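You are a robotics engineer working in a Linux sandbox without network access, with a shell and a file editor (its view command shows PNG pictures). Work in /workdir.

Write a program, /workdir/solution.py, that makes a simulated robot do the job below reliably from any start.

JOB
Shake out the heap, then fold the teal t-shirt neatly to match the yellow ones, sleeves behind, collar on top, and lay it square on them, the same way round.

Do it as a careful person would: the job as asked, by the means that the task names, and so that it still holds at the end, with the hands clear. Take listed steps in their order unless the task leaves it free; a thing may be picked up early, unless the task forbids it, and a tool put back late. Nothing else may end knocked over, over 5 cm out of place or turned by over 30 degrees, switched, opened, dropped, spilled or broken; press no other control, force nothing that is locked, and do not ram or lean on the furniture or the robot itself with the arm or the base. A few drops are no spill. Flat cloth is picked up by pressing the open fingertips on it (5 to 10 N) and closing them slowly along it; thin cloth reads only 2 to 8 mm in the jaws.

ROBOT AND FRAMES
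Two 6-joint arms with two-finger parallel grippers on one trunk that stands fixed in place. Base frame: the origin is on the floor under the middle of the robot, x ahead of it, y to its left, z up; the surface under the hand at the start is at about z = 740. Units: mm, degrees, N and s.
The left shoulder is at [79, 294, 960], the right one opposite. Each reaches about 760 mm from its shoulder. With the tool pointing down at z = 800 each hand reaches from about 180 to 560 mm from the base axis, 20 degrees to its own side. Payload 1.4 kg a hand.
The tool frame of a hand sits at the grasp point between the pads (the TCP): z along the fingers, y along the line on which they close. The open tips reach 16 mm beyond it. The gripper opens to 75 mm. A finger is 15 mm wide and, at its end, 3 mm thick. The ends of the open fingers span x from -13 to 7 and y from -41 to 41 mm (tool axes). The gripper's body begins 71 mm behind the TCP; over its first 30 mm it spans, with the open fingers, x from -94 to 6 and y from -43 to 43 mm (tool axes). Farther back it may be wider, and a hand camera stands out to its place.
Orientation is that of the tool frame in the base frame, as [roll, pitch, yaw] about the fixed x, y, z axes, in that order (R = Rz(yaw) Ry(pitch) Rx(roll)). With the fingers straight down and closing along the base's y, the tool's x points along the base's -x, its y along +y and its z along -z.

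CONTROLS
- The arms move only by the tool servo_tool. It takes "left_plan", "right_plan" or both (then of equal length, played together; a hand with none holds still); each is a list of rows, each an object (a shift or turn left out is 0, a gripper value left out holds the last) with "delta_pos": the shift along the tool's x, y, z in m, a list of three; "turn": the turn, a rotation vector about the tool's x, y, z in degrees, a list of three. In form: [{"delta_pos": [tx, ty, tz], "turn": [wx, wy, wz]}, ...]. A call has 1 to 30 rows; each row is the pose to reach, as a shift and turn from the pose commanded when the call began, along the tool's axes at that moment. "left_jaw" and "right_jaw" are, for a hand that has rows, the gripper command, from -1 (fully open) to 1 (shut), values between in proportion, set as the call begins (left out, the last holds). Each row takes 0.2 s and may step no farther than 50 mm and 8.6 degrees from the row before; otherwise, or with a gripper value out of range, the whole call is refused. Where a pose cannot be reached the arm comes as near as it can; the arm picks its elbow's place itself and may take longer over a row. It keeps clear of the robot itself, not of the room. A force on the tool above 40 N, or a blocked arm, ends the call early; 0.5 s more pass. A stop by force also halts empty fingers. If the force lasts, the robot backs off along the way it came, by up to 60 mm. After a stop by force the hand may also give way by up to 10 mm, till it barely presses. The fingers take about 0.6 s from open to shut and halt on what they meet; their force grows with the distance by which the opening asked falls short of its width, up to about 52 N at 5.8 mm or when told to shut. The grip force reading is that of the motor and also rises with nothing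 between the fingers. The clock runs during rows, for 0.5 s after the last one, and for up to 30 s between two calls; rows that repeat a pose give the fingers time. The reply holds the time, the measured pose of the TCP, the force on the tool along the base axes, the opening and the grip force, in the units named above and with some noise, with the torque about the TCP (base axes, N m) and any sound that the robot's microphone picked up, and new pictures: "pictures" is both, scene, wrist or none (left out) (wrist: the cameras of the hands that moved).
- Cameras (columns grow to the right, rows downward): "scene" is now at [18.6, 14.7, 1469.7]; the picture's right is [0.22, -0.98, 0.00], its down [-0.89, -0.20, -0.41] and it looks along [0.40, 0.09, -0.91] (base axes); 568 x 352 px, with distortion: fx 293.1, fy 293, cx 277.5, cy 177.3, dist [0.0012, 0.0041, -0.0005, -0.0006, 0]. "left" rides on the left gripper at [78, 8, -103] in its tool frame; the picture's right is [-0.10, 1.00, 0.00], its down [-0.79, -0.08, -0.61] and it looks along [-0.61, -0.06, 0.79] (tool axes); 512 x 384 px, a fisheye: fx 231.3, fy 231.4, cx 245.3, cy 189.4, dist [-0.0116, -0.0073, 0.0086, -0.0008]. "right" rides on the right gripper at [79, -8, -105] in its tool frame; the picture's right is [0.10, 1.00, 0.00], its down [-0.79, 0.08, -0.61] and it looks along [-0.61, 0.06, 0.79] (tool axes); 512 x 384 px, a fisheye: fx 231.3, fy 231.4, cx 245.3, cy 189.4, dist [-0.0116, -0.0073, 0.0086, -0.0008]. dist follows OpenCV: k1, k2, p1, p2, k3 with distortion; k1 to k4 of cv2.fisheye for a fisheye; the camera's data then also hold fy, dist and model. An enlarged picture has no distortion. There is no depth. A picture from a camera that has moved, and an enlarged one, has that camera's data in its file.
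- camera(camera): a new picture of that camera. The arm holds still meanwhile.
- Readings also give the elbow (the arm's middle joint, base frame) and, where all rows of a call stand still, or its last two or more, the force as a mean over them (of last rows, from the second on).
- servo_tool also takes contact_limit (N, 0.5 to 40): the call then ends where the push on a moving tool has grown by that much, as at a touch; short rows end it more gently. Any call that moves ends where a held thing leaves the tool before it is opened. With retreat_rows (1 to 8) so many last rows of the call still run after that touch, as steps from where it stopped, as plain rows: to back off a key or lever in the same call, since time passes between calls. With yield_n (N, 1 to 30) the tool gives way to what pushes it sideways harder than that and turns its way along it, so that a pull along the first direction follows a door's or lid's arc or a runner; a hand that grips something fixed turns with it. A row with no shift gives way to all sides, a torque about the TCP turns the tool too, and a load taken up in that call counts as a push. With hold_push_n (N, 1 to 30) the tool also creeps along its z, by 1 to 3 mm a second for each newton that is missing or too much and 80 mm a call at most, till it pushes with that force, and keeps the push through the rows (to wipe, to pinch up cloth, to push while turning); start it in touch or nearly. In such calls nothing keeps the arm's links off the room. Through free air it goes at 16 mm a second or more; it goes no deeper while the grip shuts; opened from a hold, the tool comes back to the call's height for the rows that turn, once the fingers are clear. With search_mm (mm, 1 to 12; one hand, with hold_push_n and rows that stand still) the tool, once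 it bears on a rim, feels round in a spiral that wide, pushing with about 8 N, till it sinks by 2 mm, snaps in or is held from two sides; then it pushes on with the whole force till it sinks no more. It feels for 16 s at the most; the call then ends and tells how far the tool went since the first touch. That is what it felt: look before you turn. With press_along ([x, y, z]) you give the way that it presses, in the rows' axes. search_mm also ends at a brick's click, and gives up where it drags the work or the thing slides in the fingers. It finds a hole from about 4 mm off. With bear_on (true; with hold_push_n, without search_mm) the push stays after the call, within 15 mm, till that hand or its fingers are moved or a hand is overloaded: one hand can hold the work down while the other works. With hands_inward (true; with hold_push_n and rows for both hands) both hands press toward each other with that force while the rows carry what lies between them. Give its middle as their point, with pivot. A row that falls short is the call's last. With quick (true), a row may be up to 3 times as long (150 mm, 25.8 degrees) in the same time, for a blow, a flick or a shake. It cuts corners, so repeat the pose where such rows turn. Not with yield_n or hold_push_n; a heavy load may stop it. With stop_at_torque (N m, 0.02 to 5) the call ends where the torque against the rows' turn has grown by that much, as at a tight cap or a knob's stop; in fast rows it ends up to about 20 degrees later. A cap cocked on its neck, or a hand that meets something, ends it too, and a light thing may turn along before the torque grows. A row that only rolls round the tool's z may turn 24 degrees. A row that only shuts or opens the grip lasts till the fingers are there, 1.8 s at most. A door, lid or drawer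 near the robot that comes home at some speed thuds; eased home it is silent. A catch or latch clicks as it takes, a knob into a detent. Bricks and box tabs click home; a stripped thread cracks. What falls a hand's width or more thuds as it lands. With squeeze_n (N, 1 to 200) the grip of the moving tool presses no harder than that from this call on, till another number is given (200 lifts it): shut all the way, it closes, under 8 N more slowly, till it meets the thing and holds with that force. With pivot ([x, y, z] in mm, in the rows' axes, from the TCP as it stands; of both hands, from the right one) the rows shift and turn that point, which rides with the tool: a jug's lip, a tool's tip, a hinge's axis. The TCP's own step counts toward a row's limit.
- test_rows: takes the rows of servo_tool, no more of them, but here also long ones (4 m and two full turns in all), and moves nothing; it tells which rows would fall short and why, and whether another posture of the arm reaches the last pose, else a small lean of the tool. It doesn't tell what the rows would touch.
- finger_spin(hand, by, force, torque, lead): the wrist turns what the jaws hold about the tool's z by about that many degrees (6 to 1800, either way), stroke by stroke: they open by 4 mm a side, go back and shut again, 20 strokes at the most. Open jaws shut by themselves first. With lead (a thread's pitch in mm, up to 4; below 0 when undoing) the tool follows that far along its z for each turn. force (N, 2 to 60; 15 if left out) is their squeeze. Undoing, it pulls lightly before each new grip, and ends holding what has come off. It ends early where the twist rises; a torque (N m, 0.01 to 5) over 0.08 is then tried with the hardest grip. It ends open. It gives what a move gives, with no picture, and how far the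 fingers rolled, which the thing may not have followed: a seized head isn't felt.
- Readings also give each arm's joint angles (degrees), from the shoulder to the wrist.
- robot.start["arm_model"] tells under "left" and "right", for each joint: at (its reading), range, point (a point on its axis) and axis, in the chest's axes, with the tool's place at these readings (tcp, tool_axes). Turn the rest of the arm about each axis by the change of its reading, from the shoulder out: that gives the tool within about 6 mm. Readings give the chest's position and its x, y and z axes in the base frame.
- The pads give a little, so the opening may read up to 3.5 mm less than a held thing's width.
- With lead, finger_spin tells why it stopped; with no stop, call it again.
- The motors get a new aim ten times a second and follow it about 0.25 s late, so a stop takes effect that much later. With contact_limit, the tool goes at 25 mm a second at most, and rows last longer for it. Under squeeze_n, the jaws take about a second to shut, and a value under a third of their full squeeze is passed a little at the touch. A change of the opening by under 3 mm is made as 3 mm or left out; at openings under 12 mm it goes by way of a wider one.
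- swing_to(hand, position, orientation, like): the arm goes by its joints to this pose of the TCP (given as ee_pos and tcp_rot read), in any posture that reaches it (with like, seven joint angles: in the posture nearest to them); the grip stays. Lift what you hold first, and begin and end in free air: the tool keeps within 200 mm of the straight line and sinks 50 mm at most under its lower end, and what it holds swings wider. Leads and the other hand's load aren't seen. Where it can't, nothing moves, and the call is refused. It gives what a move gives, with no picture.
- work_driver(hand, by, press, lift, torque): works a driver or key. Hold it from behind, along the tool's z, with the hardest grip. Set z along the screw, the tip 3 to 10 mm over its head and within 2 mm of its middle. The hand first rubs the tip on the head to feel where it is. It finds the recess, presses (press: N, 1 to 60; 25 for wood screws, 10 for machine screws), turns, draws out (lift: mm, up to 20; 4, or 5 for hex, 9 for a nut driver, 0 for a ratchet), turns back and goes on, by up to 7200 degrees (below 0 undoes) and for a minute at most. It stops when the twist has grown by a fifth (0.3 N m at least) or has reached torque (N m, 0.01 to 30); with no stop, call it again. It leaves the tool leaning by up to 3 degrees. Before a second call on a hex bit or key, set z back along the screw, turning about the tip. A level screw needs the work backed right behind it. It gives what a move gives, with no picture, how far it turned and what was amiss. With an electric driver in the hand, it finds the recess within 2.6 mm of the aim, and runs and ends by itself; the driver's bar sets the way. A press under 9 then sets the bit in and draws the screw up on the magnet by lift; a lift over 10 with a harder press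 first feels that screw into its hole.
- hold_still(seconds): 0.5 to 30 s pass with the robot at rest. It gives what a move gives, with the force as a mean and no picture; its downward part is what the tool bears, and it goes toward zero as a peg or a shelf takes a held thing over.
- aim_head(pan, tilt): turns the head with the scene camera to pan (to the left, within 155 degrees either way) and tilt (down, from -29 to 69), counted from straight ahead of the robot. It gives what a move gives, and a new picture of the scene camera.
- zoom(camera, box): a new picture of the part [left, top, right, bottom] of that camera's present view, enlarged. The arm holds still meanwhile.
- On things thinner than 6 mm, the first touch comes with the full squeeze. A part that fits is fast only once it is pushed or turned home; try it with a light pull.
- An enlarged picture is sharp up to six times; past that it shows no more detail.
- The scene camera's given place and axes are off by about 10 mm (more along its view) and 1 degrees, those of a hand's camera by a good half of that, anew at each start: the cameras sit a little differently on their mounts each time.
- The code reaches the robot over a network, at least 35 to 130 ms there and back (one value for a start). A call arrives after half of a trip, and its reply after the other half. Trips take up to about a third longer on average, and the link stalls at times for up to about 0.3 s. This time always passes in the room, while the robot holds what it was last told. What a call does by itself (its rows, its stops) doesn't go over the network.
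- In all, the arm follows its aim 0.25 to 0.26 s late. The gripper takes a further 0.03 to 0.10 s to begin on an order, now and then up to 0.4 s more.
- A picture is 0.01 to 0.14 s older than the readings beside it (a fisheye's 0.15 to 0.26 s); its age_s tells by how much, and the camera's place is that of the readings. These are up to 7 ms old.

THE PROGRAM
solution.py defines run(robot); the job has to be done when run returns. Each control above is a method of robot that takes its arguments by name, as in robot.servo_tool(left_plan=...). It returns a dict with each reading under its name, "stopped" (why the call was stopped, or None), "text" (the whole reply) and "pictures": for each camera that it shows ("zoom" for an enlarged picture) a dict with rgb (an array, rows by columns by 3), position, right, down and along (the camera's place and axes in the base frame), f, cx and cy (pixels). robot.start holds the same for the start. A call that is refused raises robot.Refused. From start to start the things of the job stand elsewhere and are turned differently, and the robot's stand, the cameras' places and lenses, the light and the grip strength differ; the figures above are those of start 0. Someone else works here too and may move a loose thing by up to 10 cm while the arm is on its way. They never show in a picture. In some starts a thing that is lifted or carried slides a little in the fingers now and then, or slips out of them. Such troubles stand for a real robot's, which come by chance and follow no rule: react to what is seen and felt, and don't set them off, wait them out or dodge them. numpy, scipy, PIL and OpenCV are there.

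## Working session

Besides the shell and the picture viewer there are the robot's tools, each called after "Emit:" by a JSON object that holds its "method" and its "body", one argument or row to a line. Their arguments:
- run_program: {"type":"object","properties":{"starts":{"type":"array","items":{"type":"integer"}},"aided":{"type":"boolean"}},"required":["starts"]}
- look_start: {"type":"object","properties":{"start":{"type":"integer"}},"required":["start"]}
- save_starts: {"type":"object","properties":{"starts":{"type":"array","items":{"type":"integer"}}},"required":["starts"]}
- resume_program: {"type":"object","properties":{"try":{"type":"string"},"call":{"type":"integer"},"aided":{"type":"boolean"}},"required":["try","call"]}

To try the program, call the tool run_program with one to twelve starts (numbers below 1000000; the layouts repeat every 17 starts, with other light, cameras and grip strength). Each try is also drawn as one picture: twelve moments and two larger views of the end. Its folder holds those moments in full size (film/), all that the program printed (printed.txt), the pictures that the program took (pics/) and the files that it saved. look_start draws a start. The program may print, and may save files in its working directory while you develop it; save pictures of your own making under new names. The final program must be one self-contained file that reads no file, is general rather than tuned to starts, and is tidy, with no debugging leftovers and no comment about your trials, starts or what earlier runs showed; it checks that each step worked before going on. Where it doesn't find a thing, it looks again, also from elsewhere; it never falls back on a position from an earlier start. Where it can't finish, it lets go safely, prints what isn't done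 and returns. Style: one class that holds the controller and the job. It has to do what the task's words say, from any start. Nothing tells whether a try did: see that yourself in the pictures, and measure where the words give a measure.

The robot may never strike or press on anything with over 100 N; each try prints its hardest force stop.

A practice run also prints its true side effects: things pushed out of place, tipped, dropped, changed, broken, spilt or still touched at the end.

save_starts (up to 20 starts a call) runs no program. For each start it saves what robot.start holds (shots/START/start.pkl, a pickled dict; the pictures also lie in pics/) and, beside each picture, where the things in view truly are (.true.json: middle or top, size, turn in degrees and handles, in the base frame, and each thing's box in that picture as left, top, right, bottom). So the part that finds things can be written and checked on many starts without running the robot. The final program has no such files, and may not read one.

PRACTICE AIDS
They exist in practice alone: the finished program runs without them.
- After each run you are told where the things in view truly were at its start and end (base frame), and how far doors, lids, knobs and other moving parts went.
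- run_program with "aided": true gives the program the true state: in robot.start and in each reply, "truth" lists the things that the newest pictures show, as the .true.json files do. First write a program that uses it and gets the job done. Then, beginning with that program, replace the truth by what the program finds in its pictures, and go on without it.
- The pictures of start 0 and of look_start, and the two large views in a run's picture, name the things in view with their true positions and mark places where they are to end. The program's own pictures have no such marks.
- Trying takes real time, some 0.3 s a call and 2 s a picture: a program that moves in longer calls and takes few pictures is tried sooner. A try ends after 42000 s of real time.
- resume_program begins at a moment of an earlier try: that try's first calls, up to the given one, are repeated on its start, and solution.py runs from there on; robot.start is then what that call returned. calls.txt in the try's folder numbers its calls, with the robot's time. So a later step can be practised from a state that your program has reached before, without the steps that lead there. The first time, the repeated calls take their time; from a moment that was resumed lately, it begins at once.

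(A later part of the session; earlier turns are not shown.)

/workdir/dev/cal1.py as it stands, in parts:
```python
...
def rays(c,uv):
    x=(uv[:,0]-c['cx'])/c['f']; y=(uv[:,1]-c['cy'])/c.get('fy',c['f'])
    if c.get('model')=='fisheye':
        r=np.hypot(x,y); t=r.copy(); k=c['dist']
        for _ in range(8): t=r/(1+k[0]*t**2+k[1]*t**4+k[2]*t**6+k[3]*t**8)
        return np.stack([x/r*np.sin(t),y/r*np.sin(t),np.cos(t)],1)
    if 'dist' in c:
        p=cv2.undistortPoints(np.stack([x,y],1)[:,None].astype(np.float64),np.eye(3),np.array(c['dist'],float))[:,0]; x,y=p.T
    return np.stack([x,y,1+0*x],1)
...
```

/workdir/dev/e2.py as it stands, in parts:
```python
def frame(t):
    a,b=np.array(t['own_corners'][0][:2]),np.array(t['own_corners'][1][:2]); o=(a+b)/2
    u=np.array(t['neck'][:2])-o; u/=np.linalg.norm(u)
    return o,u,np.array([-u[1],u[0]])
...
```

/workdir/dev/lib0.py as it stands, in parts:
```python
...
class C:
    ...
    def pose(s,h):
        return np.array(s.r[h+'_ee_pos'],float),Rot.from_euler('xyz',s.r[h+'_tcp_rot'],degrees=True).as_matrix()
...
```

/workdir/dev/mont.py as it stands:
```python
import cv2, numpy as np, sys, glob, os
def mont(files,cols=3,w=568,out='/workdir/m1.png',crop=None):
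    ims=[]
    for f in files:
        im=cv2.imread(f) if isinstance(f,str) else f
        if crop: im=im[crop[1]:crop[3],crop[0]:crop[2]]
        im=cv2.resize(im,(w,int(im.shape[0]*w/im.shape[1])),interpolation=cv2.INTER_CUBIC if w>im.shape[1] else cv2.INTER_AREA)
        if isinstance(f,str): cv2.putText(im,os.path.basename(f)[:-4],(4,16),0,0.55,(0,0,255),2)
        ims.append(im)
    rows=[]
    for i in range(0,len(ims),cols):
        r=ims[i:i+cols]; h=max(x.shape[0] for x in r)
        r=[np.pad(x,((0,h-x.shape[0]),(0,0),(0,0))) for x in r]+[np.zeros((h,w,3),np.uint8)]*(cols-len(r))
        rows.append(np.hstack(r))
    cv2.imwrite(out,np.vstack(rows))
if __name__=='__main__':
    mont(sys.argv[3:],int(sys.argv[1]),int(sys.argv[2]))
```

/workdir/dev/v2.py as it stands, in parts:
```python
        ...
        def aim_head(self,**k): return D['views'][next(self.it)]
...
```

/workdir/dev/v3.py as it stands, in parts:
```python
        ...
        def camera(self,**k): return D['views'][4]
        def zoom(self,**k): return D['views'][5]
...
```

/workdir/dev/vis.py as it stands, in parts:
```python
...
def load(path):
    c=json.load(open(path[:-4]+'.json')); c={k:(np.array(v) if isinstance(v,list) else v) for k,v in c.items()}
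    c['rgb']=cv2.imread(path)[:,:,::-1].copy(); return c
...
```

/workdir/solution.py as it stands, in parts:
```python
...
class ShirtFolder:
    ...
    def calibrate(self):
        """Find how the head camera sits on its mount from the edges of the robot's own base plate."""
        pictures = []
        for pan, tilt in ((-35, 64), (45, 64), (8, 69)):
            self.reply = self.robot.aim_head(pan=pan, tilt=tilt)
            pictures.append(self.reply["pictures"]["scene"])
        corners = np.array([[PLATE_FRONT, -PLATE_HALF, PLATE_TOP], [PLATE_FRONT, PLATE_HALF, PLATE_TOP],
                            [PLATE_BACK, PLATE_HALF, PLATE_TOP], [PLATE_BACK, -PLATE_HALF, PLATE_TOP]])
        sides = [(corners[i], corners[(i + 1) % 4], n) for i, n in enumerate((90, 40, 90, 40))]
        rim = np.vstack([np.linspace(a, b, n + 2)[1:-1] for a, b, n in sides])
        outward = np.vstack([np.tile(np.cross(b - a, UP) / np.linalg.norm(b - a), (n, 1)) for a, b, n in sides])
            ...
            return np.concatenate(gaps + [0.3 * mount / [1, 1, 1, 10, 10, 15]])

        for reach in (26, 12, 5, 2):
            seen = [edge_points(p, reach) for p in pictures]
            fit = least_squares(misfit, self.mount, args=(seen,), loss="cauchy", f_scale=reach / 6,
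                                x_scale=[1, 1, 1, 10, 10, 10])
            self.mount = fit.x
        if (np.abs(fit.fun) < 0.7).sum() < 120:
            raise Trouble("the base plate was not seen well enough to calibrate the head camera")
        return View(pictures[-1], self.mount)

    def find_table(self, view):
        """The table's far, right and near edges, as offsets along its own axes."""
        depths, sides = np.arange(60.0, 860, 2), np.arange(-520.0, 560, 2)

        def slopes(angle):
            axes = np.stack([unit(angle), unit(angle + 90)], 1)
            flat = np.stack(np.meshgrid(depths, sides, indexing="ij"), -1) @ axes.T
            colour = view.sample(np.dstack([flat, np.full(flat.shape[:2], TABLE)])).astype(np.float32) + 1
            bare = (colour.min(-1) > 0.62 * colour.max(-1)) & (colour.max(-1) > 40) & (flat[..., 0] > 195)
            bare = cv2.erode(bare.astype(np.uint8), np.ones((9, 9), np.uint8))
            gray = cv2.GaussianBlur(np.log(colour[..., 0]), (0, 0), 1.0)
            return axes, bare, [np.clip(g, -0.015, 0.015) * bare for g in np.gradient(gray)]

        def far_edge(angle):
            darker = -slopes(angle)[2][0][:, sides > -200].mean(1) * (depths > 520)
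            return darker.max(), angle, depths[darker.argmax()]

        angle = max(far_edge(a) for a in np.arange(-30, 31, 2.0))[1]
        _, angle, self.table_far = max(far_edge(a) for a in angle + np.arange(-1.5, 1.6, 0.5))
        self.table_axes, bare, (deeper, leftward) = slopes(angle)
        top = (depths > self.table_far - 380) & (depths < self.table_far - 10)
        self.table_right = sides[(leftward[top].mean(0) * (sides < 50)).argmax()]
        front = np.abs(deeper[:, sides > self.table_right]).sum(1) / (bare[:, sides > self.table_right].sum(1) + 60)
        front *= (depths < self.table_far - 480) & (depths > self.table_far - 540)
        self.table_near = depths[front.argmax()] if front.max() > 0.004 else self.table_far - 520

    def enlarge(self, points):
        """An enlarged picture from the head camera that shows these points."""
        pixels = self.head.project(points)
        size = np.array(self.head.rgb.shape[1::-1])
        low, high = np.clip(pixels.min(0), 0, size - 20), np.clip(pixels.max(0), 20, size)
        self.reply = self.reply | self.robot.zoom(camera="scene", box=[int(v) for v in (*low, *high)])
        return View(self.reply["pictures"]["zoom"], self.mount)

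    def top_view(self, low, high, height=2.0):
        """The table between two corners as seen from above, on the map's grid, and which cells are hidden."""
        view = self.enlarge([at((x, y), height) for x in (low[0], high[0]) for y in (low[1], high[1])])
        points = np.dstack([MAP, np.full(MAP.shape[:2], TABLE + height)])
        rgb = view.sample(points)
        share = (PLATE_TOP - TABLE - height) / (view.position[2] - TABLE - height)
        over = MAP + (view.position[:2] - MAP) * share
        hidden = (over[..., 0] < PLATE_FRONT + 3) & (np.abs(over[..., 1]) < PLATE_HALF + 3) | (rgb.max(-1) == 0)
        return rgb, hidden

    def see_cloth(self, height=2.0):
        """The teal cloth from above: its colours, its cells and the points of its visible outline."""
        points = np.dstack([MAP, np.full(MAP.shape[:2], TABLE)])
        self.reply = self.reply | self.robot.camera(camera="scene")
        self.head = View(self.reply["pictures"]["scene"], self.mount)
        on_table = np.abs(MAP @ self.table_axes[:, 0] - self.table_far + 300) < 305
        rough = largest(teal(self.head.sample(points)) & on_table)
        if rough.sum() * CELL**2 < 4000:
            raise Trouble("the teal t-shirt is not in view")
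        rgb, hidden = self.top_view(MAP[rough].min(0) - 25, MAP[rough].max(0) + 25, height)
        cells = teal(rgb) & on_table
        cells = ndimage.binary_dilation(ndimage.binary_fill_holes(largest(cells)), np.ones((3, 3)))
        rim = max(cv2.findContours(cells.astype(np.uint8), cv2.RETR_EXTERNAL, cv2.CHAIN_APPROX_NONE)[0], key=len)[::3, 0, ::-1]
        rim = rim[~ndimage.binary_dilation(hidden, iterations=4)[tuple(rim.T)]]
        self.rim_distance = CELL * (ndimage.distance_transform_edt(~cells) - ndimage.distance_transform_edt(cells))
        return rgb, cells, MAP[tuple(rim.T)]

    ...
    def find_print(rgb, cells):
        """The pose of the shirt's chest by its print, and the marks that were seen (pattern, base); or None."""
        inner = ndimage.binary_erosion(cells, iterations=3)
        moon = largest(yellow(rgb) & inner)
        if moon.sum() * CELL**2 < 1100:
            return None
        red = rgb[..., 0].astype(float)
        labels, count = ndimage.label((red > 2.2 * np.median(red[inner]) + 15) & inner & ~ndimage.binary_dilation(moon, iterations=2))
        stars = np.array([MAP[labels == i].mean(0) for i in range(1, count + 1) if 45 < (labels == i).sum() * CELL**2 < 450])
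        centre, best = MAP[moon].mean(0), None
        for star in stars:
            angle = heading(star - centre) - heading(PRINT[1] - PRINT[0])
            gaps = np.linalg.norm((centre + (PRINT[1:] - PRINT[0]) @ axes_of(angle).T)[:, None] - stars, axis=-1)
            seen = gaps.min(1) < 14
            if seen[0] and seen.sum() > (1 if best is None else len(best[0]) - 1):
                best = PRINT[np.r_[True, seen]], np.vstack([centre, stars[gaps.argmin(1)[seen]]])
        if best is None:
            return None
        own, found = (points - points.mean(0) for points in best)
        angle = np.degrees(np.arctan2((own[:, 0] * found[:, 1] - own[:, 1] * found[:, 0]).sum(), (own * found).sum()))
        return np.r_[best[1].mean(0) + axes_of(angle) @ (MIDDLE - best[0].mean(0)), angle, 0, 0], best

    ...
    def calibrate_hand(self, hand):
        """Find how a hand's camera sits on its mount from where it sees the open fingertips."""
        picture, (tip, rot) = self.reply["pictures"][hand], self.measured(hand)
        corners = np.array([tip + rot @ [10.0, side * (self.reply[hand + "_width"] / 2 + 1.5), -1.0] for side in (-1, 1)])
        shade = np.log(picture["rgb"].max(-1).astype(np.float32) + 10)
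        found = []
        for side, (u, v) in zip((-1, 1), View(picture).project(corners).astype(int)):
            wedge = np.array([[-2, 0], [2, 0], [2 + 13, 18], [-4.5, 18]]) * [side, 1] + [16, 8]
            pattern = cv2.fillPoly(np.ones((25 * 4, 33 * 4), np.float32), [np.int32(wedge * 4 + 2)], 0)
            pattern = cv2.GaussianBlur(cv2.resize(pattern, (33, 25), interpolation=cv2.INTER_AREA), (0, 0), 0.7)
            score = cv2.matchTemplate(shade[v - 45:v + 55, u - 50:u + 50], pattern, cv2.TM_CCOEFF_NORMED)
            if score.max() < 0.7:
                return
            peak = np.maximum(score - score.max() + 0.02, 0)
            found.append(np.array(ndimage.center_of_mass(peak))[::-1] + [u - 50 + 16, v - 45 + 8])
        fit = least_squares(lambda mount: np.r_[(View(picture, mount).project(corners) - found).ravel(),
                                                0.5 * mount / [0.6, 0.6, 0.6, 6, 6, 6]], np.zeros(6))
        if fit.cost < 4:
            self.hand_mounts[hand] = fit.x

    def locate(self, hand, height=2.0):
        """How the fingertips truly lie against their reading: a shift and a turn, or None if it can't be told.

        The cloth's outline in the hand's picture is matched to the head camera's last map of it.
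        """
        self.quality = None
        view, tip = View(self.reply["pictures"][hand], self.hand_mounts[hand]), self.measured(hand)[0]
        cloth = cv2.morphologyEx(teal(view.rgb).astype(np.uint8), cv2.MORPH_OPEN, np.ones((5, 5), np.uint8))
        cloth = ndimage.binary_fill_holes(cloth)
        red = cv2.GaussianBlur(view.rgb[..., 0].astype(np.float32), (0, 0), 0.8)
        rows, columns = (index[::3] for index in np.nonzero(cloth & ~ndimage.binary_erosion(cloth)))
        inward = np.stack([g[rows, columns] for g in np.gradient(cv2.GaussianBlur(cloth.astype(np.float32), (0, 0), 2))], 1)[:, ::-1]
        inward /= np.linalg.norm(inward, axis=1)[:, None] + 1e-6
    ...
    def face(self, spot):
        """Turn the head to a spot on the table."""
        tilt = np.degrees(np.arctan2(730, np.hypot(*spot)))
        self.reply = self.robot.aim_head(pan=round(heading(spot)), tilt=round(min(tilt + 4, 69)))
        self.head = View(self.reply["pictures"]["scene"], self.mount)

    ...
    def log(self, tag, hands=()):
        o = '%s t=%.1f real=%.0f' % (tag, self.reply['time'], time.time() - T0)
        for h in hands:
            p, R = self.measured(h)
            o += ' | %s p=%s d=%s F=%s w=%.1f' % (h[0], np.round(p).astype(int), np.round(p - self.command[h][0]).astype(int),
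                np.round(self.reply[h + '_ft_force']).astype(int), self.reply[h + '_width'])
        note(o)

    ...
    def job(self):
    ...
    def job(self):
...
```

View /workdir/m1.png

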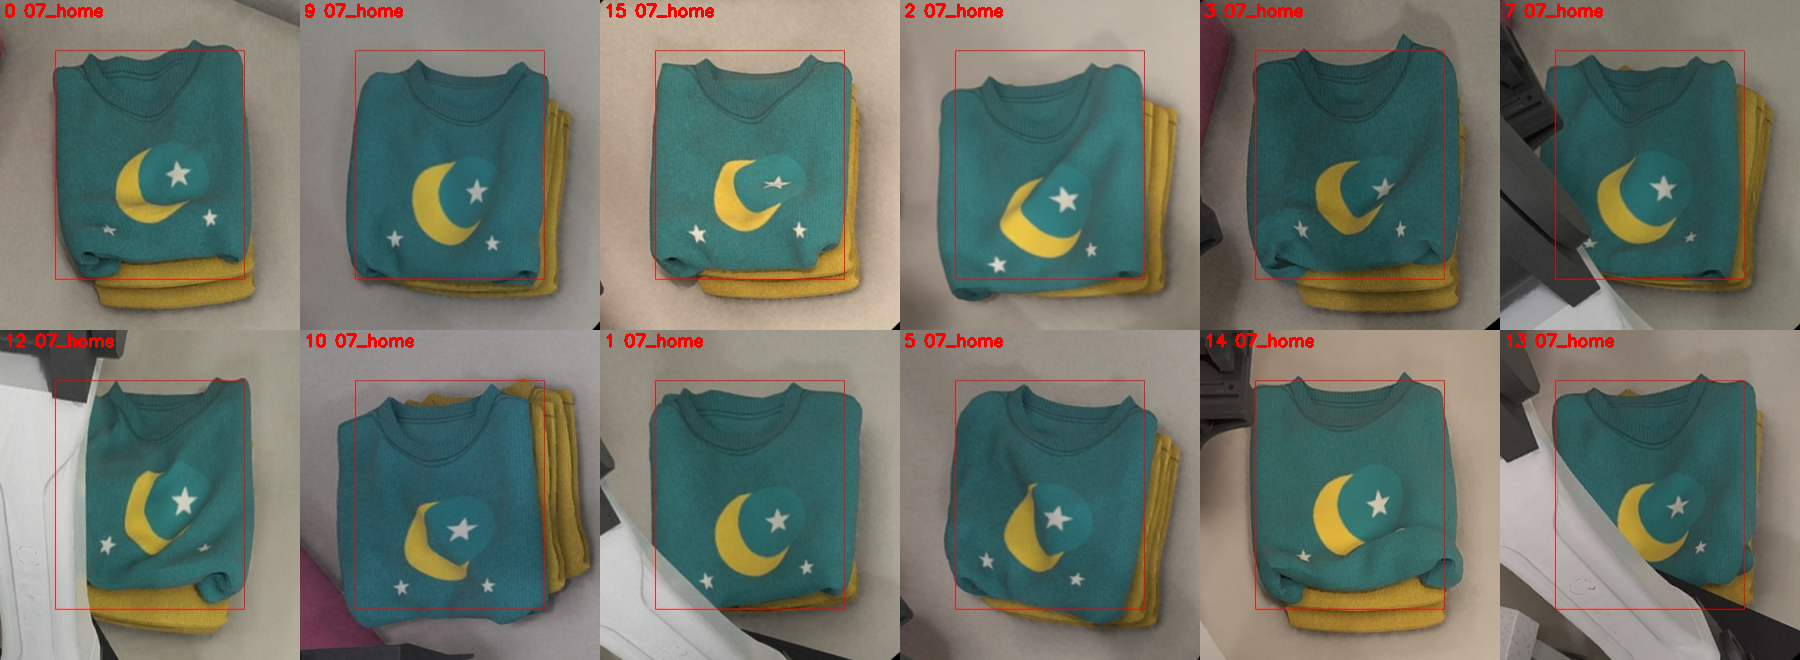

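View /workdir/runs/018_start9/film.png

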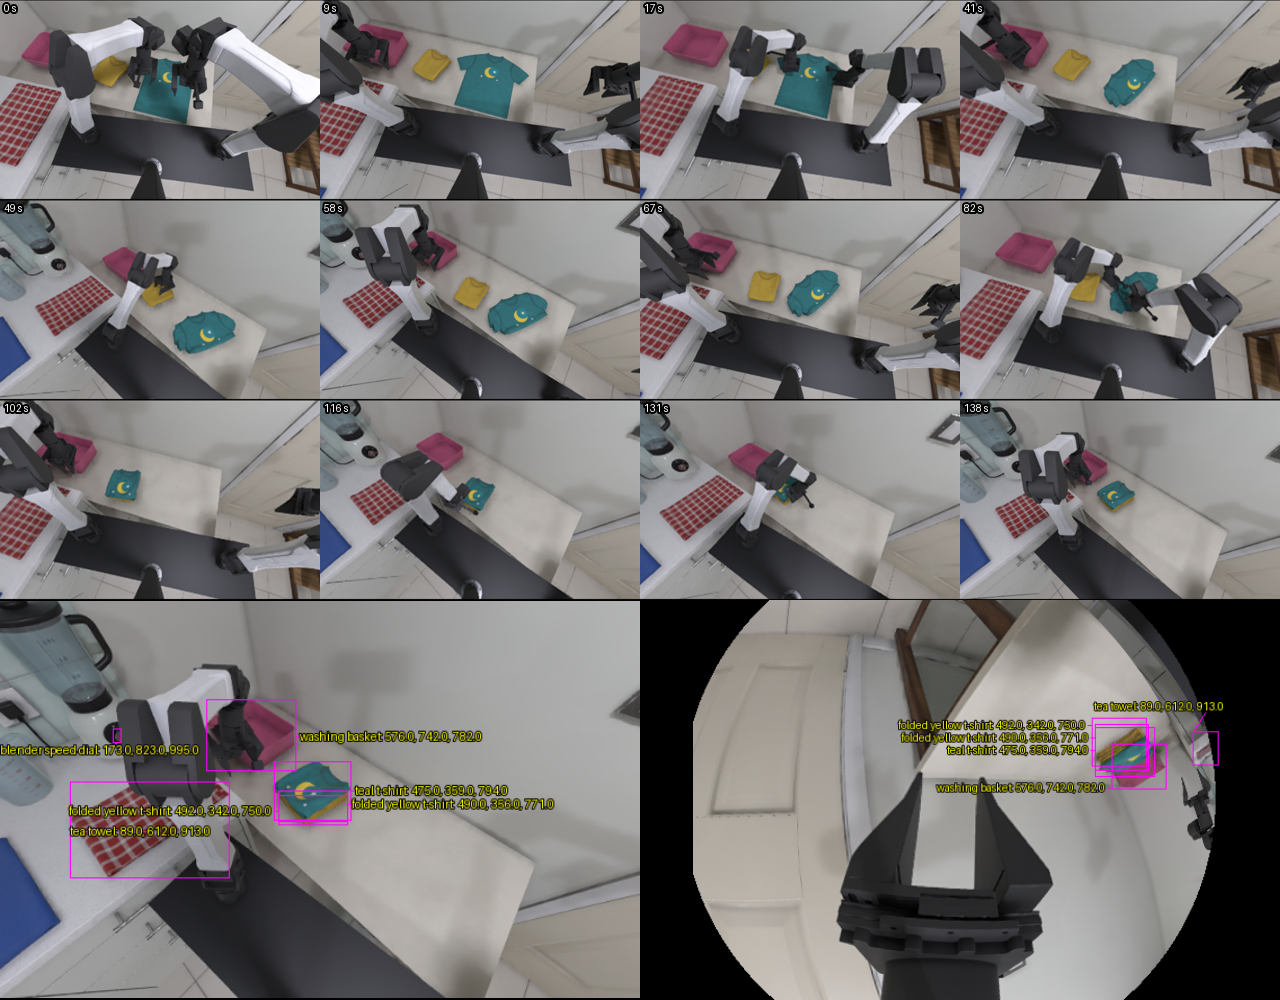

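```bash
cd /workdir; for s in 0 15 2 3 7 12 10 1 5 14 13; do echo "== $s"; grep -E '^(slide|PILE|plan|  option|pushed|HOME|   slab)' runs/018_start$s/log.txt | sed -e 's/corners.*//' -e "s/'//g" -e 's/\[{name.*//' -e 's/^\(plan [0-9]*\).*/\1/' | cut -c1-130 | sed -n '3,$p'; done
```

```text
== 0
slide [438.1 489.9  32.8] [440.1 240.   18. ] 1 [-27/0/0, -31/0/0, -35/0/0, -38/0/0, -42/0/0]
PILE [430.5 269.4  18.2] 0.9771428571428571 [([432.0, 269.0, 771.0], 19.0), ([442.0, 283.0, 750.0], 16.0)]
plan 71
   slab [  2.   1. -11.] -1
   slab [ 16.  11. -32.] -3
  option 0 100.0 0 [525.5 300.6  18.2] 30 18 [18/5/0, 18/15/0, 18/25/0, 18/25/0, 18/25/0]
pushed t=121.0 real=2702 | l p=[412 263 760] d=[-3 -2  2] F=[-6  0  2] w=75.0
  option 90 210.0 6 [433.7 492.7  27.5] 22 42 [-69/15/0, -69/10/0, -67/0/0, -66/-10/0, -64/-15/0, -63/-15/0, -63/-10/0]
pushed t=136.7 real=2984 | l p=[480 404 745] d=[ -5  -6 -13] F=[11  0 -2] w=75.0
  option 0 30.0 1 [434.7 501.7  29.2] 25 16 [-62/-15/20, -62/-10/20, -61/-5/20, -61/0/20]
pushed t=148.9 real=3039 | l p=[341 445 763] d=[-3  4  5] F=[-6 -3  6] w=0.0
HOME centre [-2. -2. 11.] top 40.0 neck [108.   8.  12.] 
   slab [ 10.  -5. -11.] 6
   slab [  2. -10. -32.] 5
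== 15
slide [524.6 413.9   1.4] [432.9 241.8  18. ] 1 [-39/0/0, -33/0/0, -28/0/0, -22/0/0]
PILE [432.6 267.9  15.2] 0.9257142857142857 [([432.0, 269.0, 771.0], 16.0), ([441.0, 277.0, 750.0], 13.0)]
plan 71
   slab [ -0.   1. -11.] 1
   slab [ 10.   7. -32.] -2
  option 0 110.0 -3 [539.5 293.7  11.9] 29 19 [15/5/0, 15/15/0, 14/25/0, 12/25/0, 12/25/0]
pushed t=112.0 real=2341 | l p=[421 275 762] d=[-2 -2  4] F=[-8 -1  4] w=75.0
  option 90 120.0 -14 [516.9 414.3  -4.9] 26 16 [-81/-10/0, -81/-10/0, -85/-15/0, -90/-15/0, -95/-15/0, -95/-15/0]
pushed t=125.2 real=2518 | l p=[468 316 746] d=[ -8  -5 -12] F=[ 7 -3 -4] w=75.0
HOME centre [-9.  2. 12.] top 40.0 neck [100.  -3.   2.] 
   slab [ 10.  -1. -11.] 2
   slab [  6.   3. -32.] 3
== 2
slide [456.4 432.1 -13.7] [465.7 240.   18. ] 1 [-34/0/0, -23/0/0, -13/0/0, -2/0/0]
PILE [448.  259.2  15.8] 0.9578571428571429 [([448.0, 259.0, 771.0], 16.0), ([455.0, 263.0, 750.0], 13.0)]
plan 68
   slab [  0.   2. -11.] -3
   slab [  8.   3. -32.] -5
  option 90 180.0 -32 [449.2 436.8 -16.6] 28 34 [-74/-15/0, -74/-15/0, -82/-15/0, -90/-15/0, -98/-15/0, -107/-15/0, -107/-15/0]
pushed t=120.4 real=2709 | l p=[364 353 751] d=[-10  -5  -7] F=[ 4 -2 -2] w=75.0
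  option 180 30.0 4 [453.9 430.5 -23.2] 36 64 [43/35/10, 43/30/10, 57/25/10, 57/30/10]
  option 90 20.0 1 [490.  435.8 -26.2] 49 16 [-117/-15/0, -117/-20/0, -116/-30/0, -116/-20/0]
pushed t=132.6 real=2828 | l p=[457 339 761] d=[ 3 -7  3] F=[-2 -2  3] w=75.0
  option 180 30.0 4 [459.1 442.2 -22.7] 39 66 [34/40/20, 34/35/20, 47/30/20, 47/30/10]
pushed t=147.1 real=2918 | l p=[575 428 746] d=[  4  -2 -12] F=[ 3  0 -3] w=0.0
HOME centre [-27.   7.  11.] top 40.0 neck [84. 15.  2.] 
   slab [-16.   7. -11.] 1
   slab [ -6. -11. -32.] -1
== 3
slide [529.1 447.5   1.7] [433.7 241.4  18. ] 2 [-38/5/0, -34/0/0, -30/0/0, -26/0/0, -22/0/0]
PILE [430.3 269.7  15.8] 0.9835714285714285 [([431.0, 270.0, 771.0], 16.0), ([438.0, 273.0, 750.0], 14.0)]
plan 69
   slab [  1.   0. -11.] 0
   slab [  8.   1. -32.] -2
  option 0 120.0 -4 [546.7 298.8  12.2] 31 23 [16/0/0, 16/10/0, 15/20/0, 13/25/0, 12/25/0, 12/25/0]
pushed t=116.1 real=2694 | l p=[425 279 761] d=[-6 -3  3] F=[-6 -1  3] w=74.7
  option 90 150.0 -14 [523.2 448.7  -0.3] 21 26 [-77/5/0, -77/0/0, -81/-10/0, -86/-15/0, -90/-15/0, -90/-10/0]
pushed t=130.5 real=2909 | l p=[489 346 744] d=[ -9  -6 -14] F=[ 8 -2 -4] w=74.7
HOME centre [-5. -4. 12.] top 39.0 neck [107.  -6.   6.] 
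   slab [  1.  -7. -11.] 0
   slab [ -4.  -4. -32.] 1
== 7
slide [380.4 594.9   6.2] [468.7 249.8  18. ] 1 [-34/0/0, -31/0/0, -29/0/0, -27/0/0, -24/0/0, -22/0/0]
PILE [459.6 259.   16.8] 0.9257142857142857 [([461.0, 259.0, 771.0], 17.0), ([470.0, 272.0, 750.0], 15.0)]
plan 75
   slab [  1.  -0. -11.] 0
   slab [ 14.   9. -32.] -2
  option 90 340.0 -10 [390.5 591.5   6.6] 26 35 [-73/-5/0, -73/-10/0, -75/-15/0, -77/-15/0, -78/-15/0, -80/-15/0, -82/-15/0, -83/-
pushed t=128.8 real=2844 | l p=[390 487 749] d=[-4 -8 -9] F=[ 6  1 -3] w=75.0
HOME centre [-12.  13.  11.] top 36.0 neck [99. 12.  5.] 
   slab [  8.  -3. -11.] -4
   slab [ 21.   0. -32.] -5
== 12
slide [306.9 537.4  46. ] [446.4 241.4   8. ] 1 [-24/0/0, -32/0/0, -39/0/0, -47/0/0, -54/0/0, -62/0/0]
PILE [445.4 265.3   9.4] 1.0092857142857143 [([445.0, 266.0, 771.0], 10.0), ([455.0, 268.0, 750.0], 7.0)]
plan 72
   slab [ -0.   1. -11.] 1
   slab [ 10.   1. -32.] -2
  option 90 310.0 37 [302.5 534.3  46.6] 23 36 [-81/-10/0, -81/-15/0, -74/-15/0, -68/-15/0, -62/-15/0, -56/-15/0, -50/-15/0, -43/-
pushed t=120.0 real=2367 | l p=[397 488 749] d=[ 1 -4 -9] F=[ 8  2 -3] w=74.8
HOME centre [-2. -7. 15.] top 54.0 neck [112. -16.   1.] 
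   slab [  0.  -7. -11.] -7
   slab [  8.  -8. -32.] -8
== 10
slide [527.8 458.8 -29.6] [434.1 241.2   8. ] 2 [-40/5/0, -30/0/0, -21/0/0, -11/0/0, -2/0/0]
PILE [427.  264.2   4.7] 1.0092857142857143 [([429.0, 266.0, 771.0], 5.0), ([440.0, 275.0, 750.0], 2.0)]
plan 65
   slab [  2.   3. -11.] -1
   slab [ 14.  10. -32.] -3
  option 0 50.0 -4 [476.9 266.3   0.2] 33 25 [95/5/-20, 95/5/-20, 90/5/-20, 90/10/-20]
pushed t=125.2 real=2945 | l p=[366 288 759] d=[-3 -2  1] F=[-4 -2  2] w=0.0
  option 90 190.0 -34 [526.9 455.9 -35. ] 26 25 [79/20/0, 79/20/0, 81/25/0, 72/25/0, 64/25/0, 55/25/0, 55/25/0]
pushed t=140.0 real=3227 | l p=[417 401 754] d=[-13  -4  -4] F=[-5 -1  1] w=75.0
  option 180 40.0 5 [513.6 452.  -49.3] 53 44 [26/35/10, 26/40/20, 31/30/20, 31/30/10]
pushed t=153.4 real=3312 | l p=[617 390 767] d=[9 0 9] F=[-11   1   0] w=0.0
  option 90 30.0 4 [533.2 462.4 -52.6] 43 3 [34/25/0, 34/25/0, 37/25/0, 37/25/0]
pushed t=165.4 real=3383 | l p=[479 375 762] d=[ 3 -4  4] F=[-6 -3  1] w=75.0
HOME centre [-29.  15.  10.] top 33.0 neck [91. 19.  1.] 
   slab [ -4.   5. -11.] 7
   slab [  8.  -1. -32.] 9
== 1
slide [307.8 488.5  17.1] [416.  241.3  28. ] 1 [-33/0/0, -30/0/0, -27/0/0, -25/0/0, -22/0/0]
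PILE [396.3 265.4  19.3] 0.9835714285714285 [([396.0, 266.0, 771.0], 20.0), ([405.0, 279.0, 750.0], 17.0)]
plan 56
   slab [ -0.   1. -11.] 1
   slab [ 13.  10. -32.] -2
  option 90 240.0 0 [317.1 492.   19.3] 25 31 [-71/-15/0, -71/-15/0, -71/-15/0, -71/-15/0, -71/-15/0, -71/-15/0, -71/-15/0, -71/-1
pushed t=117.8 real=2462 | l p=[346 394 751] d=[-2 -7 -7] F=[ 5 -2 -3] w=75.0
HOME centre [-8. -2. 10.] top 33.0 neck [97. 13. 10.] 
   slab [ 11.  -3. -11.] 5
   slab [ 22.   3. -32.] 4
== 5
slide [432.9 492.6 -20.3] [440.4 240.   18. ] 1 [-30/0/0, -21/0/0, -11/0/0, -2/0/0, 8/0/0]
PILE [410.1 257.3  15.5] 0.99 [([412.0, 258.0, 771.0], 16.0), ([421.0, 266.0, 750.0], 13.0)]
plan 55
   slab [  2.   0. -11.] 1
   slab [ 13.   5. -32.] -2
  option 90 240.0 -43 [435.1 490.3 -27.7] 29 61 [-75/-15/0, -75/-15/0, -83/-15/0, -92/-15/0, -100/-15/0, -109/-20/0, -108/-25/-10,
  option 0 20.0 1 [429.3 262.8  16.1] 34 23 [85/5/-20, 85/5/-20, 86/5/-20, 86/5/-20]
pushed t=126.6 real=2663 | l p=[323 225 759] d=[-4  0  1] F=[-5 -1  2] w=0.0
  option 90 220.0 -33 [435.9 493.7 -18.7] 21 45 [-76/-15/0, -76/-15/0, -84/-15/0, -92/-15/0, -100/-15/0, -99/-20/0, -109/-20/0]
pushed t=143.8 real=2908 | l p=[365 408 757] d=[-1 -7 -1] F=[ 2 -1  0] w=74.8
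HOME centre [-16.   4.  13.] top 45.0 neck [ 98. -19.   1.] 
   slab [ -5.  -2. -11.] -6
   slab [ -0.  -8. -32.] -5
== 14
slide [425.6 458.1  34.7] [441.1 240.   18. ] 1 [-35/0/0, -41/0/0, -46/0/0, -52/0/0]
PILE [429.7 266.8  23.5] 0.9642857142857143 [([432.0, 267.0, 771.0], 24.0), ([440.0, 274.0, 750.0], 22.0)]
plan 54
   slab [  2.  -1. -11.] 0
   slab [ 12.   3. -32.] -2
  option 0 90.0 0 [512.2 302.7  23.5] 29 11 [24/10/0, 24/20/0, 24/25/0, 24/25/0, 24/25/0]
pushed t=118.2 real=2595 | l p=[400 254 761] d=[-5 -2  3] F=[-5  0  4] w=74.9
  option 90 180.0 0 [420.4 456.1  24. ] 28 26 [-66/5/0, -66/0/0, -66/-10/0, -66/-15/0, -66/-15/0, -66/-15/0, -66/-10/0]
pushed t=133.8 real=2854 | l p=[454 362 747] d=[ -5  -6 -11] F=[ 9 -1 -2] w=74.9
HOME centre [-1. -3. 13.] top 45.0 neck [116.   1.   2.] 
   slab [ 15.  -3. -11.] 3
   slab [  7.  -4. -32.] 2
== 13
slide [246.1 497.   19.4] [449.4 243.3  18. ] 1 [-31/0/0, -31/0/0, -31/0/0, -31/0/0, -32/0/0, -32/0/0]
PILE [436.  254.6  21. ] 0.9642857142857143 [([439.0, 255.0, 771.0], 22.0), ([447.0, 269.0, 750.0], 19.0)]
plan 59
   slab [  3.  -1. -11.] 1
   slab [ 15.  10. -32.] -2
  option 180 70.0 8 [372.7 224.8  29.4] 41 49 [121/-25/0, 121/-35/10, 115/-20/20, 119/-10/20, 119/-5/20]
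pushed t=121.9 real=2882 | l p=[460 305 762] d=[ 8 -2  4] F=[8 2 0] w=0.0
  option 90 320.0 -10 [240.9 498.9  23.2] 23 39 [-57/-10/0, -57/-10/0, -59/-15/0, -60/-15/0, -62/-15/0, -64/-15/0, -65/-15/0, -67/
pushed t=139.7 real=3149 | l p=[267 400 753] d=[-4 -6 -5] F=[ 4  0 -2] w=74.8
HOME centre [-4. -4. 12.] top 45.0 neck [111.   7.   1.] 
   slab [  5.  -6. -11.] 2
   slab [ 39.  -1. -32.] -1
```

```bash
cd /workdir; ls shots/16 shots/16/pics; python3 dev/mont.py 3 568 shots/16/pics/*.png shots/33/pics/*.png; python3 -c "
import json,glob
for s in (16,33):
    for t in json.load(open(glob.glob(f'shots/{s}/pics/*scene*.true.json')[0])): print(t)
" 2>&1 | cut -c1-420
```

```text
shots/16:
pics
start.pkl

shots/16/pics:
000_left.json
000_left.png
000_left.true.json
000_right.json
000_right.png
000_right.true.json
000_scene.json
000_scene.png
000_scene.true.json
time_s
things
time_s
things
```

View /workdir/m1.png

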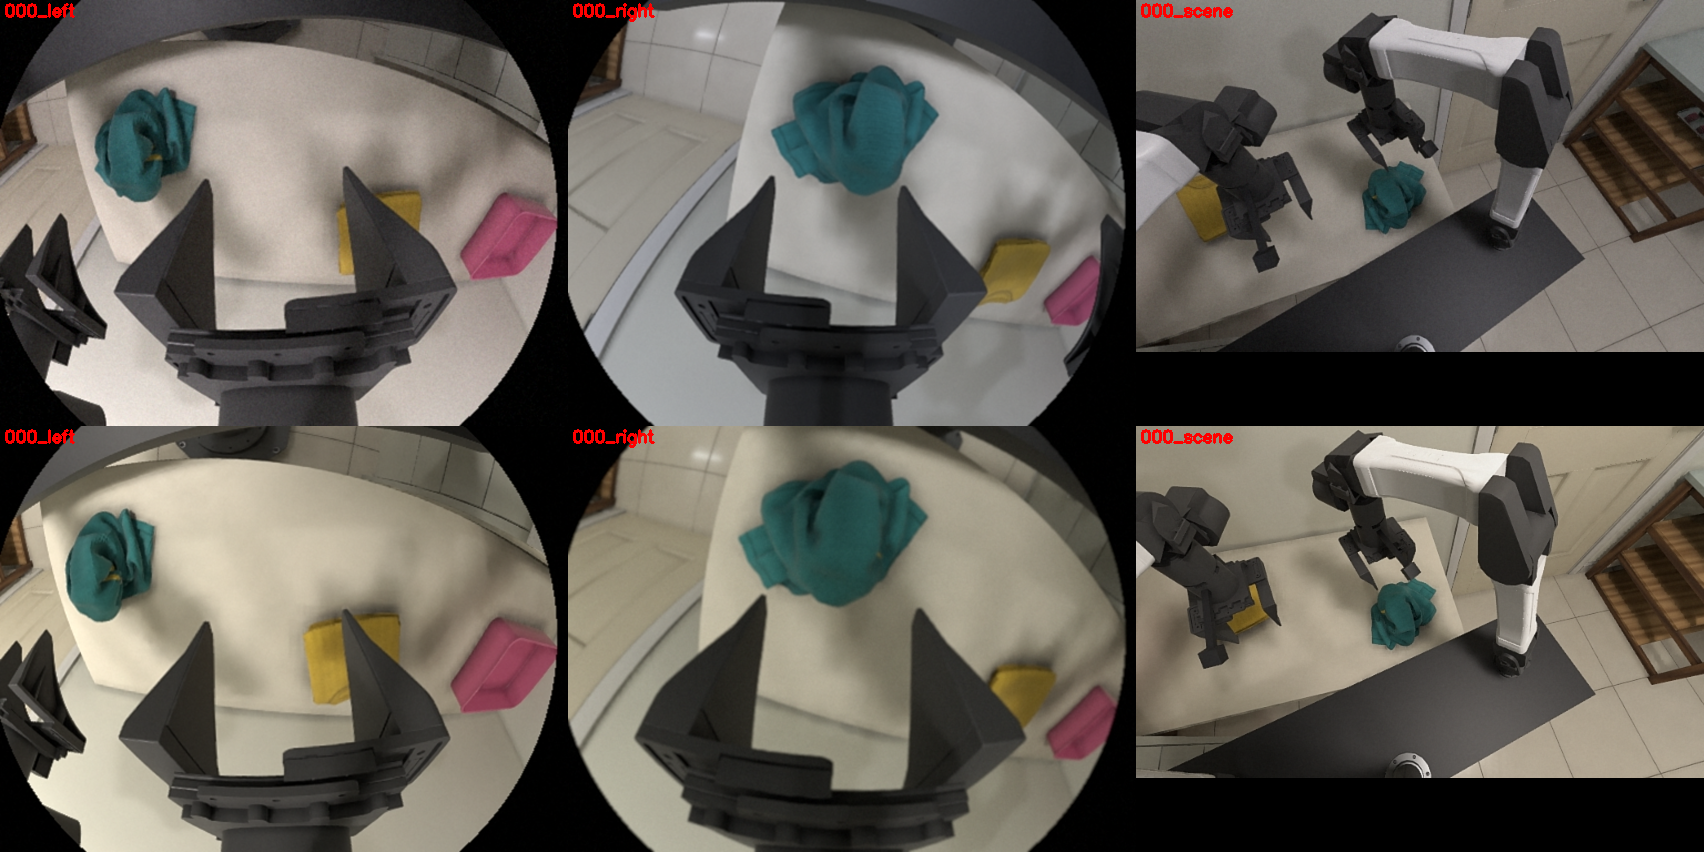

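```bash
mkdir -p /workdir/f && cd /workdir/f && cp ../solution.py ../dev/solution_run018.py && cat > a_base.py <<'EOF'
"""Shake out the teal t-shirt, fold it like the yellow ones and lay it on them.

Every fold is made by pinching the cloth at the crease, letting it hang and laying it down again.
The shirt is first halved across the waist. The yellow pile is then slid to where both hands reach it,
the shirt is laid on it with both sides tucked under, and the pile is pushed back to its place.
Lengths are in mm and angles in degrees.
"""
import re

import cv2
import numpy as np
from scipy import ndimage
from scipy.optimize import least_squares
from scipy.spatial.transform import Rotation

HANDS = ("left", "right")
SIDE = {"left": 1, "right": -1}
OTHER = {"left": "right", "right": "left"}
TABLE = 740.0
UP = np.array([0.0, 0.0, 1.0])
AHEAD = np.array([400.0, 80.0])

# The robot's own build: fingertip in the tool frame, base plate, arm links, balls that cover a hand.
TIP = np.array([-3.0, 0.0, 16.0])
SHOULDER = {hand: np.array([60.0, 300.0 * SIDE[hand], 960.0]) for hand in HANDS}
PLATE_BACK, PLATE_FRONT, PLATE_HALF, PLATE_TOP = -78.6, 163.6, 434.1, 856.5
UPPER_ARM, FOREARM, ELBOW_SET, WRIST_LINK = 264.0, 245.0, 60.0, 74.0
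JOINT_GIVE = 1 / np.array([80e3, 80e3, 80e3, 40e3, 30e3, 30e3])  # radians per N mm
HAND_BALLS = np.array(
    [[-44, 0, -115, 32], [78, 0, -103, 22], [44, 0, -116, 12], [0, -22, 0, 6], [0, 22, 0, 6],
     [-28, -25, -40, 12], [-28, 25, -40, 12]]
    + [[x, y, -88, 18] for x in (-76, -44, -12) for y in (-28, 28)], float)
RADII = np.r_[[42] * 3, [33] * 7, [36] * 2, HAND_BALLS[:, 3]]
YAWS, TILTS, ROLLS = np.arange(-180, 180, 10.0), np.arange(-40, 66, 5.0), np.arange(-60, 61, 10.0)

# The t-shirt's pattern: u runs from the hem to the collar, v across it.
HALF_PATTERN = np.array([[0, 166.5], [262.6, 166.6], [247.8, 203.9], [336.7, 259.9], [348.1, 250.5],
                         [400.2, 159.1], [437.5, 66.2], [449, 54.3], [437.9, 36.8], [432.6, 0]])
PATTERN = np.vstack([HALF_PATTERN, HALF_PATTERN[-2::-1] * [1, -1]])
PRINT = np.array([[279.6, 17.2], [300.7, -23.7], [245.0, 54.3], [243.0, -53.7]])  # the moon and the stars
MIDDLE, AREA = np.array([215.0, 0.0]), cv2.contourArea(PATTERN.astype(np.float32))
HEM_GRIP, WAIST_GRIP, SHOULDER_GRIP = np.array([[20.0, 147.0], [222.0, 150.0], [390.0, 135.0]])

# The outline of a folded t-shirt on the pile about its middle, half its length and width, and the pile's height.
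HALF_PILE = np.array([[-114, 70], [-100, 83], [0, 89], [75, 91], [86, 80], [89, 62], [98, 50], [90, 25], [88, 0.0]])
PILE = np.vstack([HALF_PILE, HALF_PILE[-2::-1] * [1, -1]])
PILE_HALF, PILE_HEIGHT = np.array([114.5, 94.5]), 42.0

# The grid on which the table is seen from above.
CELL = 1.5
MAP = np.stack(np.meshgrid(np.arange(100, 820, CELL), np.arange(-480, 800, CELL), indexing="ij"), -1)


def unit(angle):
    return np.stack([np.cos(np.radians(angle)), np.sin(np.radians(angle))], -1)


def heading(vector):
    return np.degrees(np.arctan2(vector[..., 1], vector[..., 0]))


def length_of(vector):
    return np.linalg.norm(vector, axis=-1)


def wrap(angle, period=360.0):
    return (angle + period / 2) % period - period / 2


def axes_of(angle):
    return np.stack([unit(angle), unit(angle + 90)], 1)


def at(xy, height):
    """The points that lie so high over the table."""
    xy = np.asarray(xy, float)
    return np.concatenate([xy, np.full((*xy.shape[:-1], 1), TABLE + height)], -1)


def to_base(pose, points):
    """Pattern coordinates to the base frame. A pose is the middle's x and y, the heading and two stretches (%)."""
    return (np.asarray(points, float) - MIDDLE) * (1 + pose[3:] / 100) @ axes_of(pose[2]).T + pose[:2]


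def to_pattern(pose, points):
    return to_own(pose, points) / (1 + pose[3:] / 100) + MIDDLE


def to_own(pose, points):
    return (np.asarray(points, float) - pose[:2]) @ axes_of(pose[2])


def outside(polygon, points):
    """How far points lie outside a clockwise polygon; below zero inside."""
    edges = np.roll(polygon, -1, 0) - polygon
    offsets = points[:, None] - polygon
    share = np.clip((offsets * edges).sum(-1) / (edges * edges).sum(-1), 0, 1)
    distance = length_of(offsets - share[..., None] * edges).min(1)
    above = offsets[..., 1] > 0
    cross = edges[:, 0] * offsets[..., 1] - edges[:, 1] * offsets[..., 0]
    crossings = (above != np.roll(above, -1, 1)) & ((cross > 0) == above)
    return np.where(crossings.sum(1) % 2, -distance, distance)


def along_outline(polygon, spacing):
    ends = zip(polygon, np.roll(polygon, -1, 0))
    return np.vstack([np.linspace(a, b, max(round(length_of(b - a) / spacing), 1), endpoint=False) for a, b in ends])


def orient(yaw=0.0, tilt=0.0, roll=0.0):
    """Fingers down, their tips leaning by tilt toward yaw. Without roll they close level."""
    angles = np.stack(np.broadcast_arrays(yaw, -np.asarray(tilt, float), roll), -1)
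    return Rotation.from_euler("ZYX", angles, degrees=True).as_matrix() @ np.diag([-1.0, 1.0, -1.0])


def posture(hand, tip, rot):
    """For many hand orientations: the room left to the joints' ends, and balls that cover the arm."""
    tcp, x, z, base = tip - rot @ TIP, rot[..., 0], rot[..., 2], SHOULDER[hand]
    wrist = tcp - 44.0 * x - 166.3 * z
    out = (wrist - base) * [1, 1, 0] / length_of((wrist - base)[:, :2])[:, None]

    def link(angle):
        return out * np.sin(angle)[:, None] + UP * np.cos(angle)[:, None]

    pitch = np.arctan2((z * out).sum(1), z[:, 2]) % (2 * np.pi)
    fourth = wrist - WRIST_LINK * link(pitch)
    shoulder = base + 20.0 * out
    ahead, height = ((fourth - shoulder) * out).sum(1), fourth[:, 2] - base[2]
    span, fore = np.hypot(ahead, height), np.hypot(FOREARM, ELBOW_SET)
    bend = np.arccos(np.clip((span**2 - UPPER_ARM**2 - fore**2) / (2 * UPPER_ARM * fore), -1, 1))
    q2 = np.arctan2(ahead, height) - np.arctan2(fore * np.sin(bend), UPPER_ARM + fore * np.cos(bend))
    q3 = bend + np.arctan2(ELBOW_SET, FOREARM)
    q5 = np.arcsin(np.clip((z * np.cross(UP, out)).sum(1), -1, 1))
    under = link(pitch + np.pi / 2)
    q6 = np.arctan2((np.cross(under, x) * z).sum(1), (under * x).sum(1))
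    joints = np.degrees([q2, q3, pitch - q2 - q3, q5, q6])
    room = np.min([(UPPER_ARM + fore - 7 - span) / 2, 100 - np.abs(joints[0] - 15), 172 - joints[1],
                   87 - np.abs(joints[2]), 82 - np.abs(joints[3]), 110 - np.abs(joints[4])], axis=0)
    elbow = shoulder + UPPER_ARM * link(q2) + ELBOW_SET * link(q2 + q3 - np.pi / 2)
    balls = [shoulder + (elbow - shoulder) * s for s in (0.5, 0.75, 1.0)]
    balls += [elbow + (fourth - elbow) * s for s in np.linspace(0.15, 1, 7)]
    balls += [wrist, wrist - 60.0 * under]
    on_hand = tcp[:, None] + np.einsum("nij,kj->nki", rot, HAND_BALLS[:, :3])
    return room, np.concatenate([np.stack(balls, 1), on_hand], 1)


def way(tip, yaw, yaw_play=None, tilt=0.0, tilt_play=25.0, roll_play=25.0, period=180.0, roll=0.0):
    """A point of a fingertip's track, with the wished orientation and how far it may stray.

    yaw is the direction of the ridge of cloth between the fingers, either way round.
    """
    def wish(yaws, tilts, rolls):
        lean = roll * np.where(np.abs(yaws) < 90, 1, -1)
        cost = ((tilts - tilt) / tilt_play) ** 2 + ((rolls - lean) / roll_play) ** 2
        return cost if yaw_play is None else cost + (wrap(yaws, period) / yaw_play) ** 2

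    return np.asarray(tip, float), yaw, wish


def mounted(picture, mount):
    """The picture with its camera's true place and axes; mount is the camera's error on its mount."""
    axes = np.stack([picture["right"], picture["down"], picture["along"]], 1)
    return picture | {"eye": picture["position"] + axes @ mount[3:],
                      "axes": axes @ Rotation.from_rotvec(mount[:3], degrees=True).as_matrix()}


def project(view, points):
    x, y, z = np.moveaxis((np.asarray(points, float) - view["eye"]) @ view["axes"], -1, 0)
    k = view.get("dist")
    if view.get("model") == "fisheye":
        r = np.hypot(x, y) + 1e-9
        t = np.arctan2(r, z)
        gain = t * np.polyval([k[3], k[2], k[1], k[0], 1], t * t) / r
        x, y = x * gain, y * gain
    else:
        x, y = x / np.maximum(z, 1), y / np.maximum(z, 1)
        if k is not None:
            r = np.minimum(x * x + y * y, 4)
            gain = np.polyval([k[4], k[1], k[0], 1], r)
            x, y = (x * gain + 2 * k[2] * x * y + k[3] * (r + 2 * x * x),
                    y * gain + 2 * k[3] * x * y + k[2] * (r + 2 * y * y))
    return np.stack([view["f"] * x + view["cx"], view.get("fy", view["f"]) * y + view["cy"]], -1)


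def sample(view, points):
    """The colours seen at a grid of points; black outside the picture."""
    pixels = project(view, points).astype(np.float32)
    return cv2.remap(view["rgb"], pixels[..., 0], pixels[..., 1], cv2.INTER_LINEAR)


def fisheye_rays(view, pixels):
    """The directions in which a hand's camera sees these pixels."""
    angles = np.linspace(0, 1.5, 150)
    flat = (pixels - np.array([view["cx"], view["cy"]])) / [view["f"], view["fy"]]
    radius = length_of(flat) + 1e-9
    angle = np.interp(radius, angles * np.polyval([*view["dist"][::-1], 1], angles**2), angles)
    return np.c_[flat * (np.sin(angle) / radius)[:, None], np.cos(angle)] @ view["axes"].T


def teal(rgb):
    colour = cv2.GaussianBlur(rgb.astype(np.float32), (0, 0), 0.7) + 4
    return ((colour[..., 1] + colour[..., 2]) / 2 - colour[..., 0]) / colour.mean(-1) > 0.35


def yellow(rgb):
    red, green, blue = np.moveaxis(cv2.GaussianBlur(rgb.astype(np.float32), (0, 0), 0.7) + 4, -1, 0)
    return (green > 1.7 * blue) & (red > green) & (red < 1.7 * green) & (red > 40)


def largest(mask):
    count, labels, stats, _ = cv2.connectedComponentsWithStats(mask.astype(np.uint8))
    return labels == 1 + stats[1:, cv2.CC_STAT_AREA].argmax() if count > 1 else np.zeros(mask.shape, bool)


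def area_of(cells):
    return cells.sum() * CELL**2


def rim_of(cells, hidden):
    """The points of a patch's outline on the map, but for those where it runs out of sight."""
    contours = cv2.findContours(cells.astype(np.uint8), cv2.RETR_EXTERNAL, cv2.CHAIN_APPROX_NONE)[0]
    rim = max(contours, key=len)[::3, 0, ::-1]
    return MAP[tuple(rim[~ndimage.binary_dilation(hidden, iterations=4)[tuple(rim.T)]].T)]


def read_map(values, points):
    cells = np.moveaxis((np.asarray(points) - MAP[0, 0]) / CELL, -1, 0)
    return ndimage.map_coordinates(values, cells, order=1, mode="nearest")


EOF
cat > b_motion.py <<'EOF'
class ShirtFolder:
    """The controller and the job. A step that goes wrong raises RuntimeError, and the job takes it up anew."""

    def __init__(self, robot):
        self.robot = robot
        self.reply = robot.start
        self.arm_model = robot.start["arm_model"]
        self.command = {hand: self.measured(hand) for hand in HANDS}
        self.adrift = set()  # hands whose last command was cut short
        self.holding = set()
        self.errors = {hand: np.zeros(3) for hand in HANDS}  # where the fingertips are against their reading
        self.mounts = {camera: np.zeros(6) for camera in ("scene", *HANDS)}
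        self.head = mounted(robot.start["pictures"]["scene"], self.mounts["scene"])
        self.table_axes, self.table_near, self.table_far, self.table_right = np.eye(2), 170.0, 620.0, -100.0
        self.rim_distance = None  # how far each cell of the map lay outside the cloth when it was last seen
        self.pile = self.home = None  # the pile's x, y and heading, now and where it belongs
        self.let_go_at = None
        self.lifts = 0

    # ------------------------------------------------------------------ motion

    def measured(self, hand):
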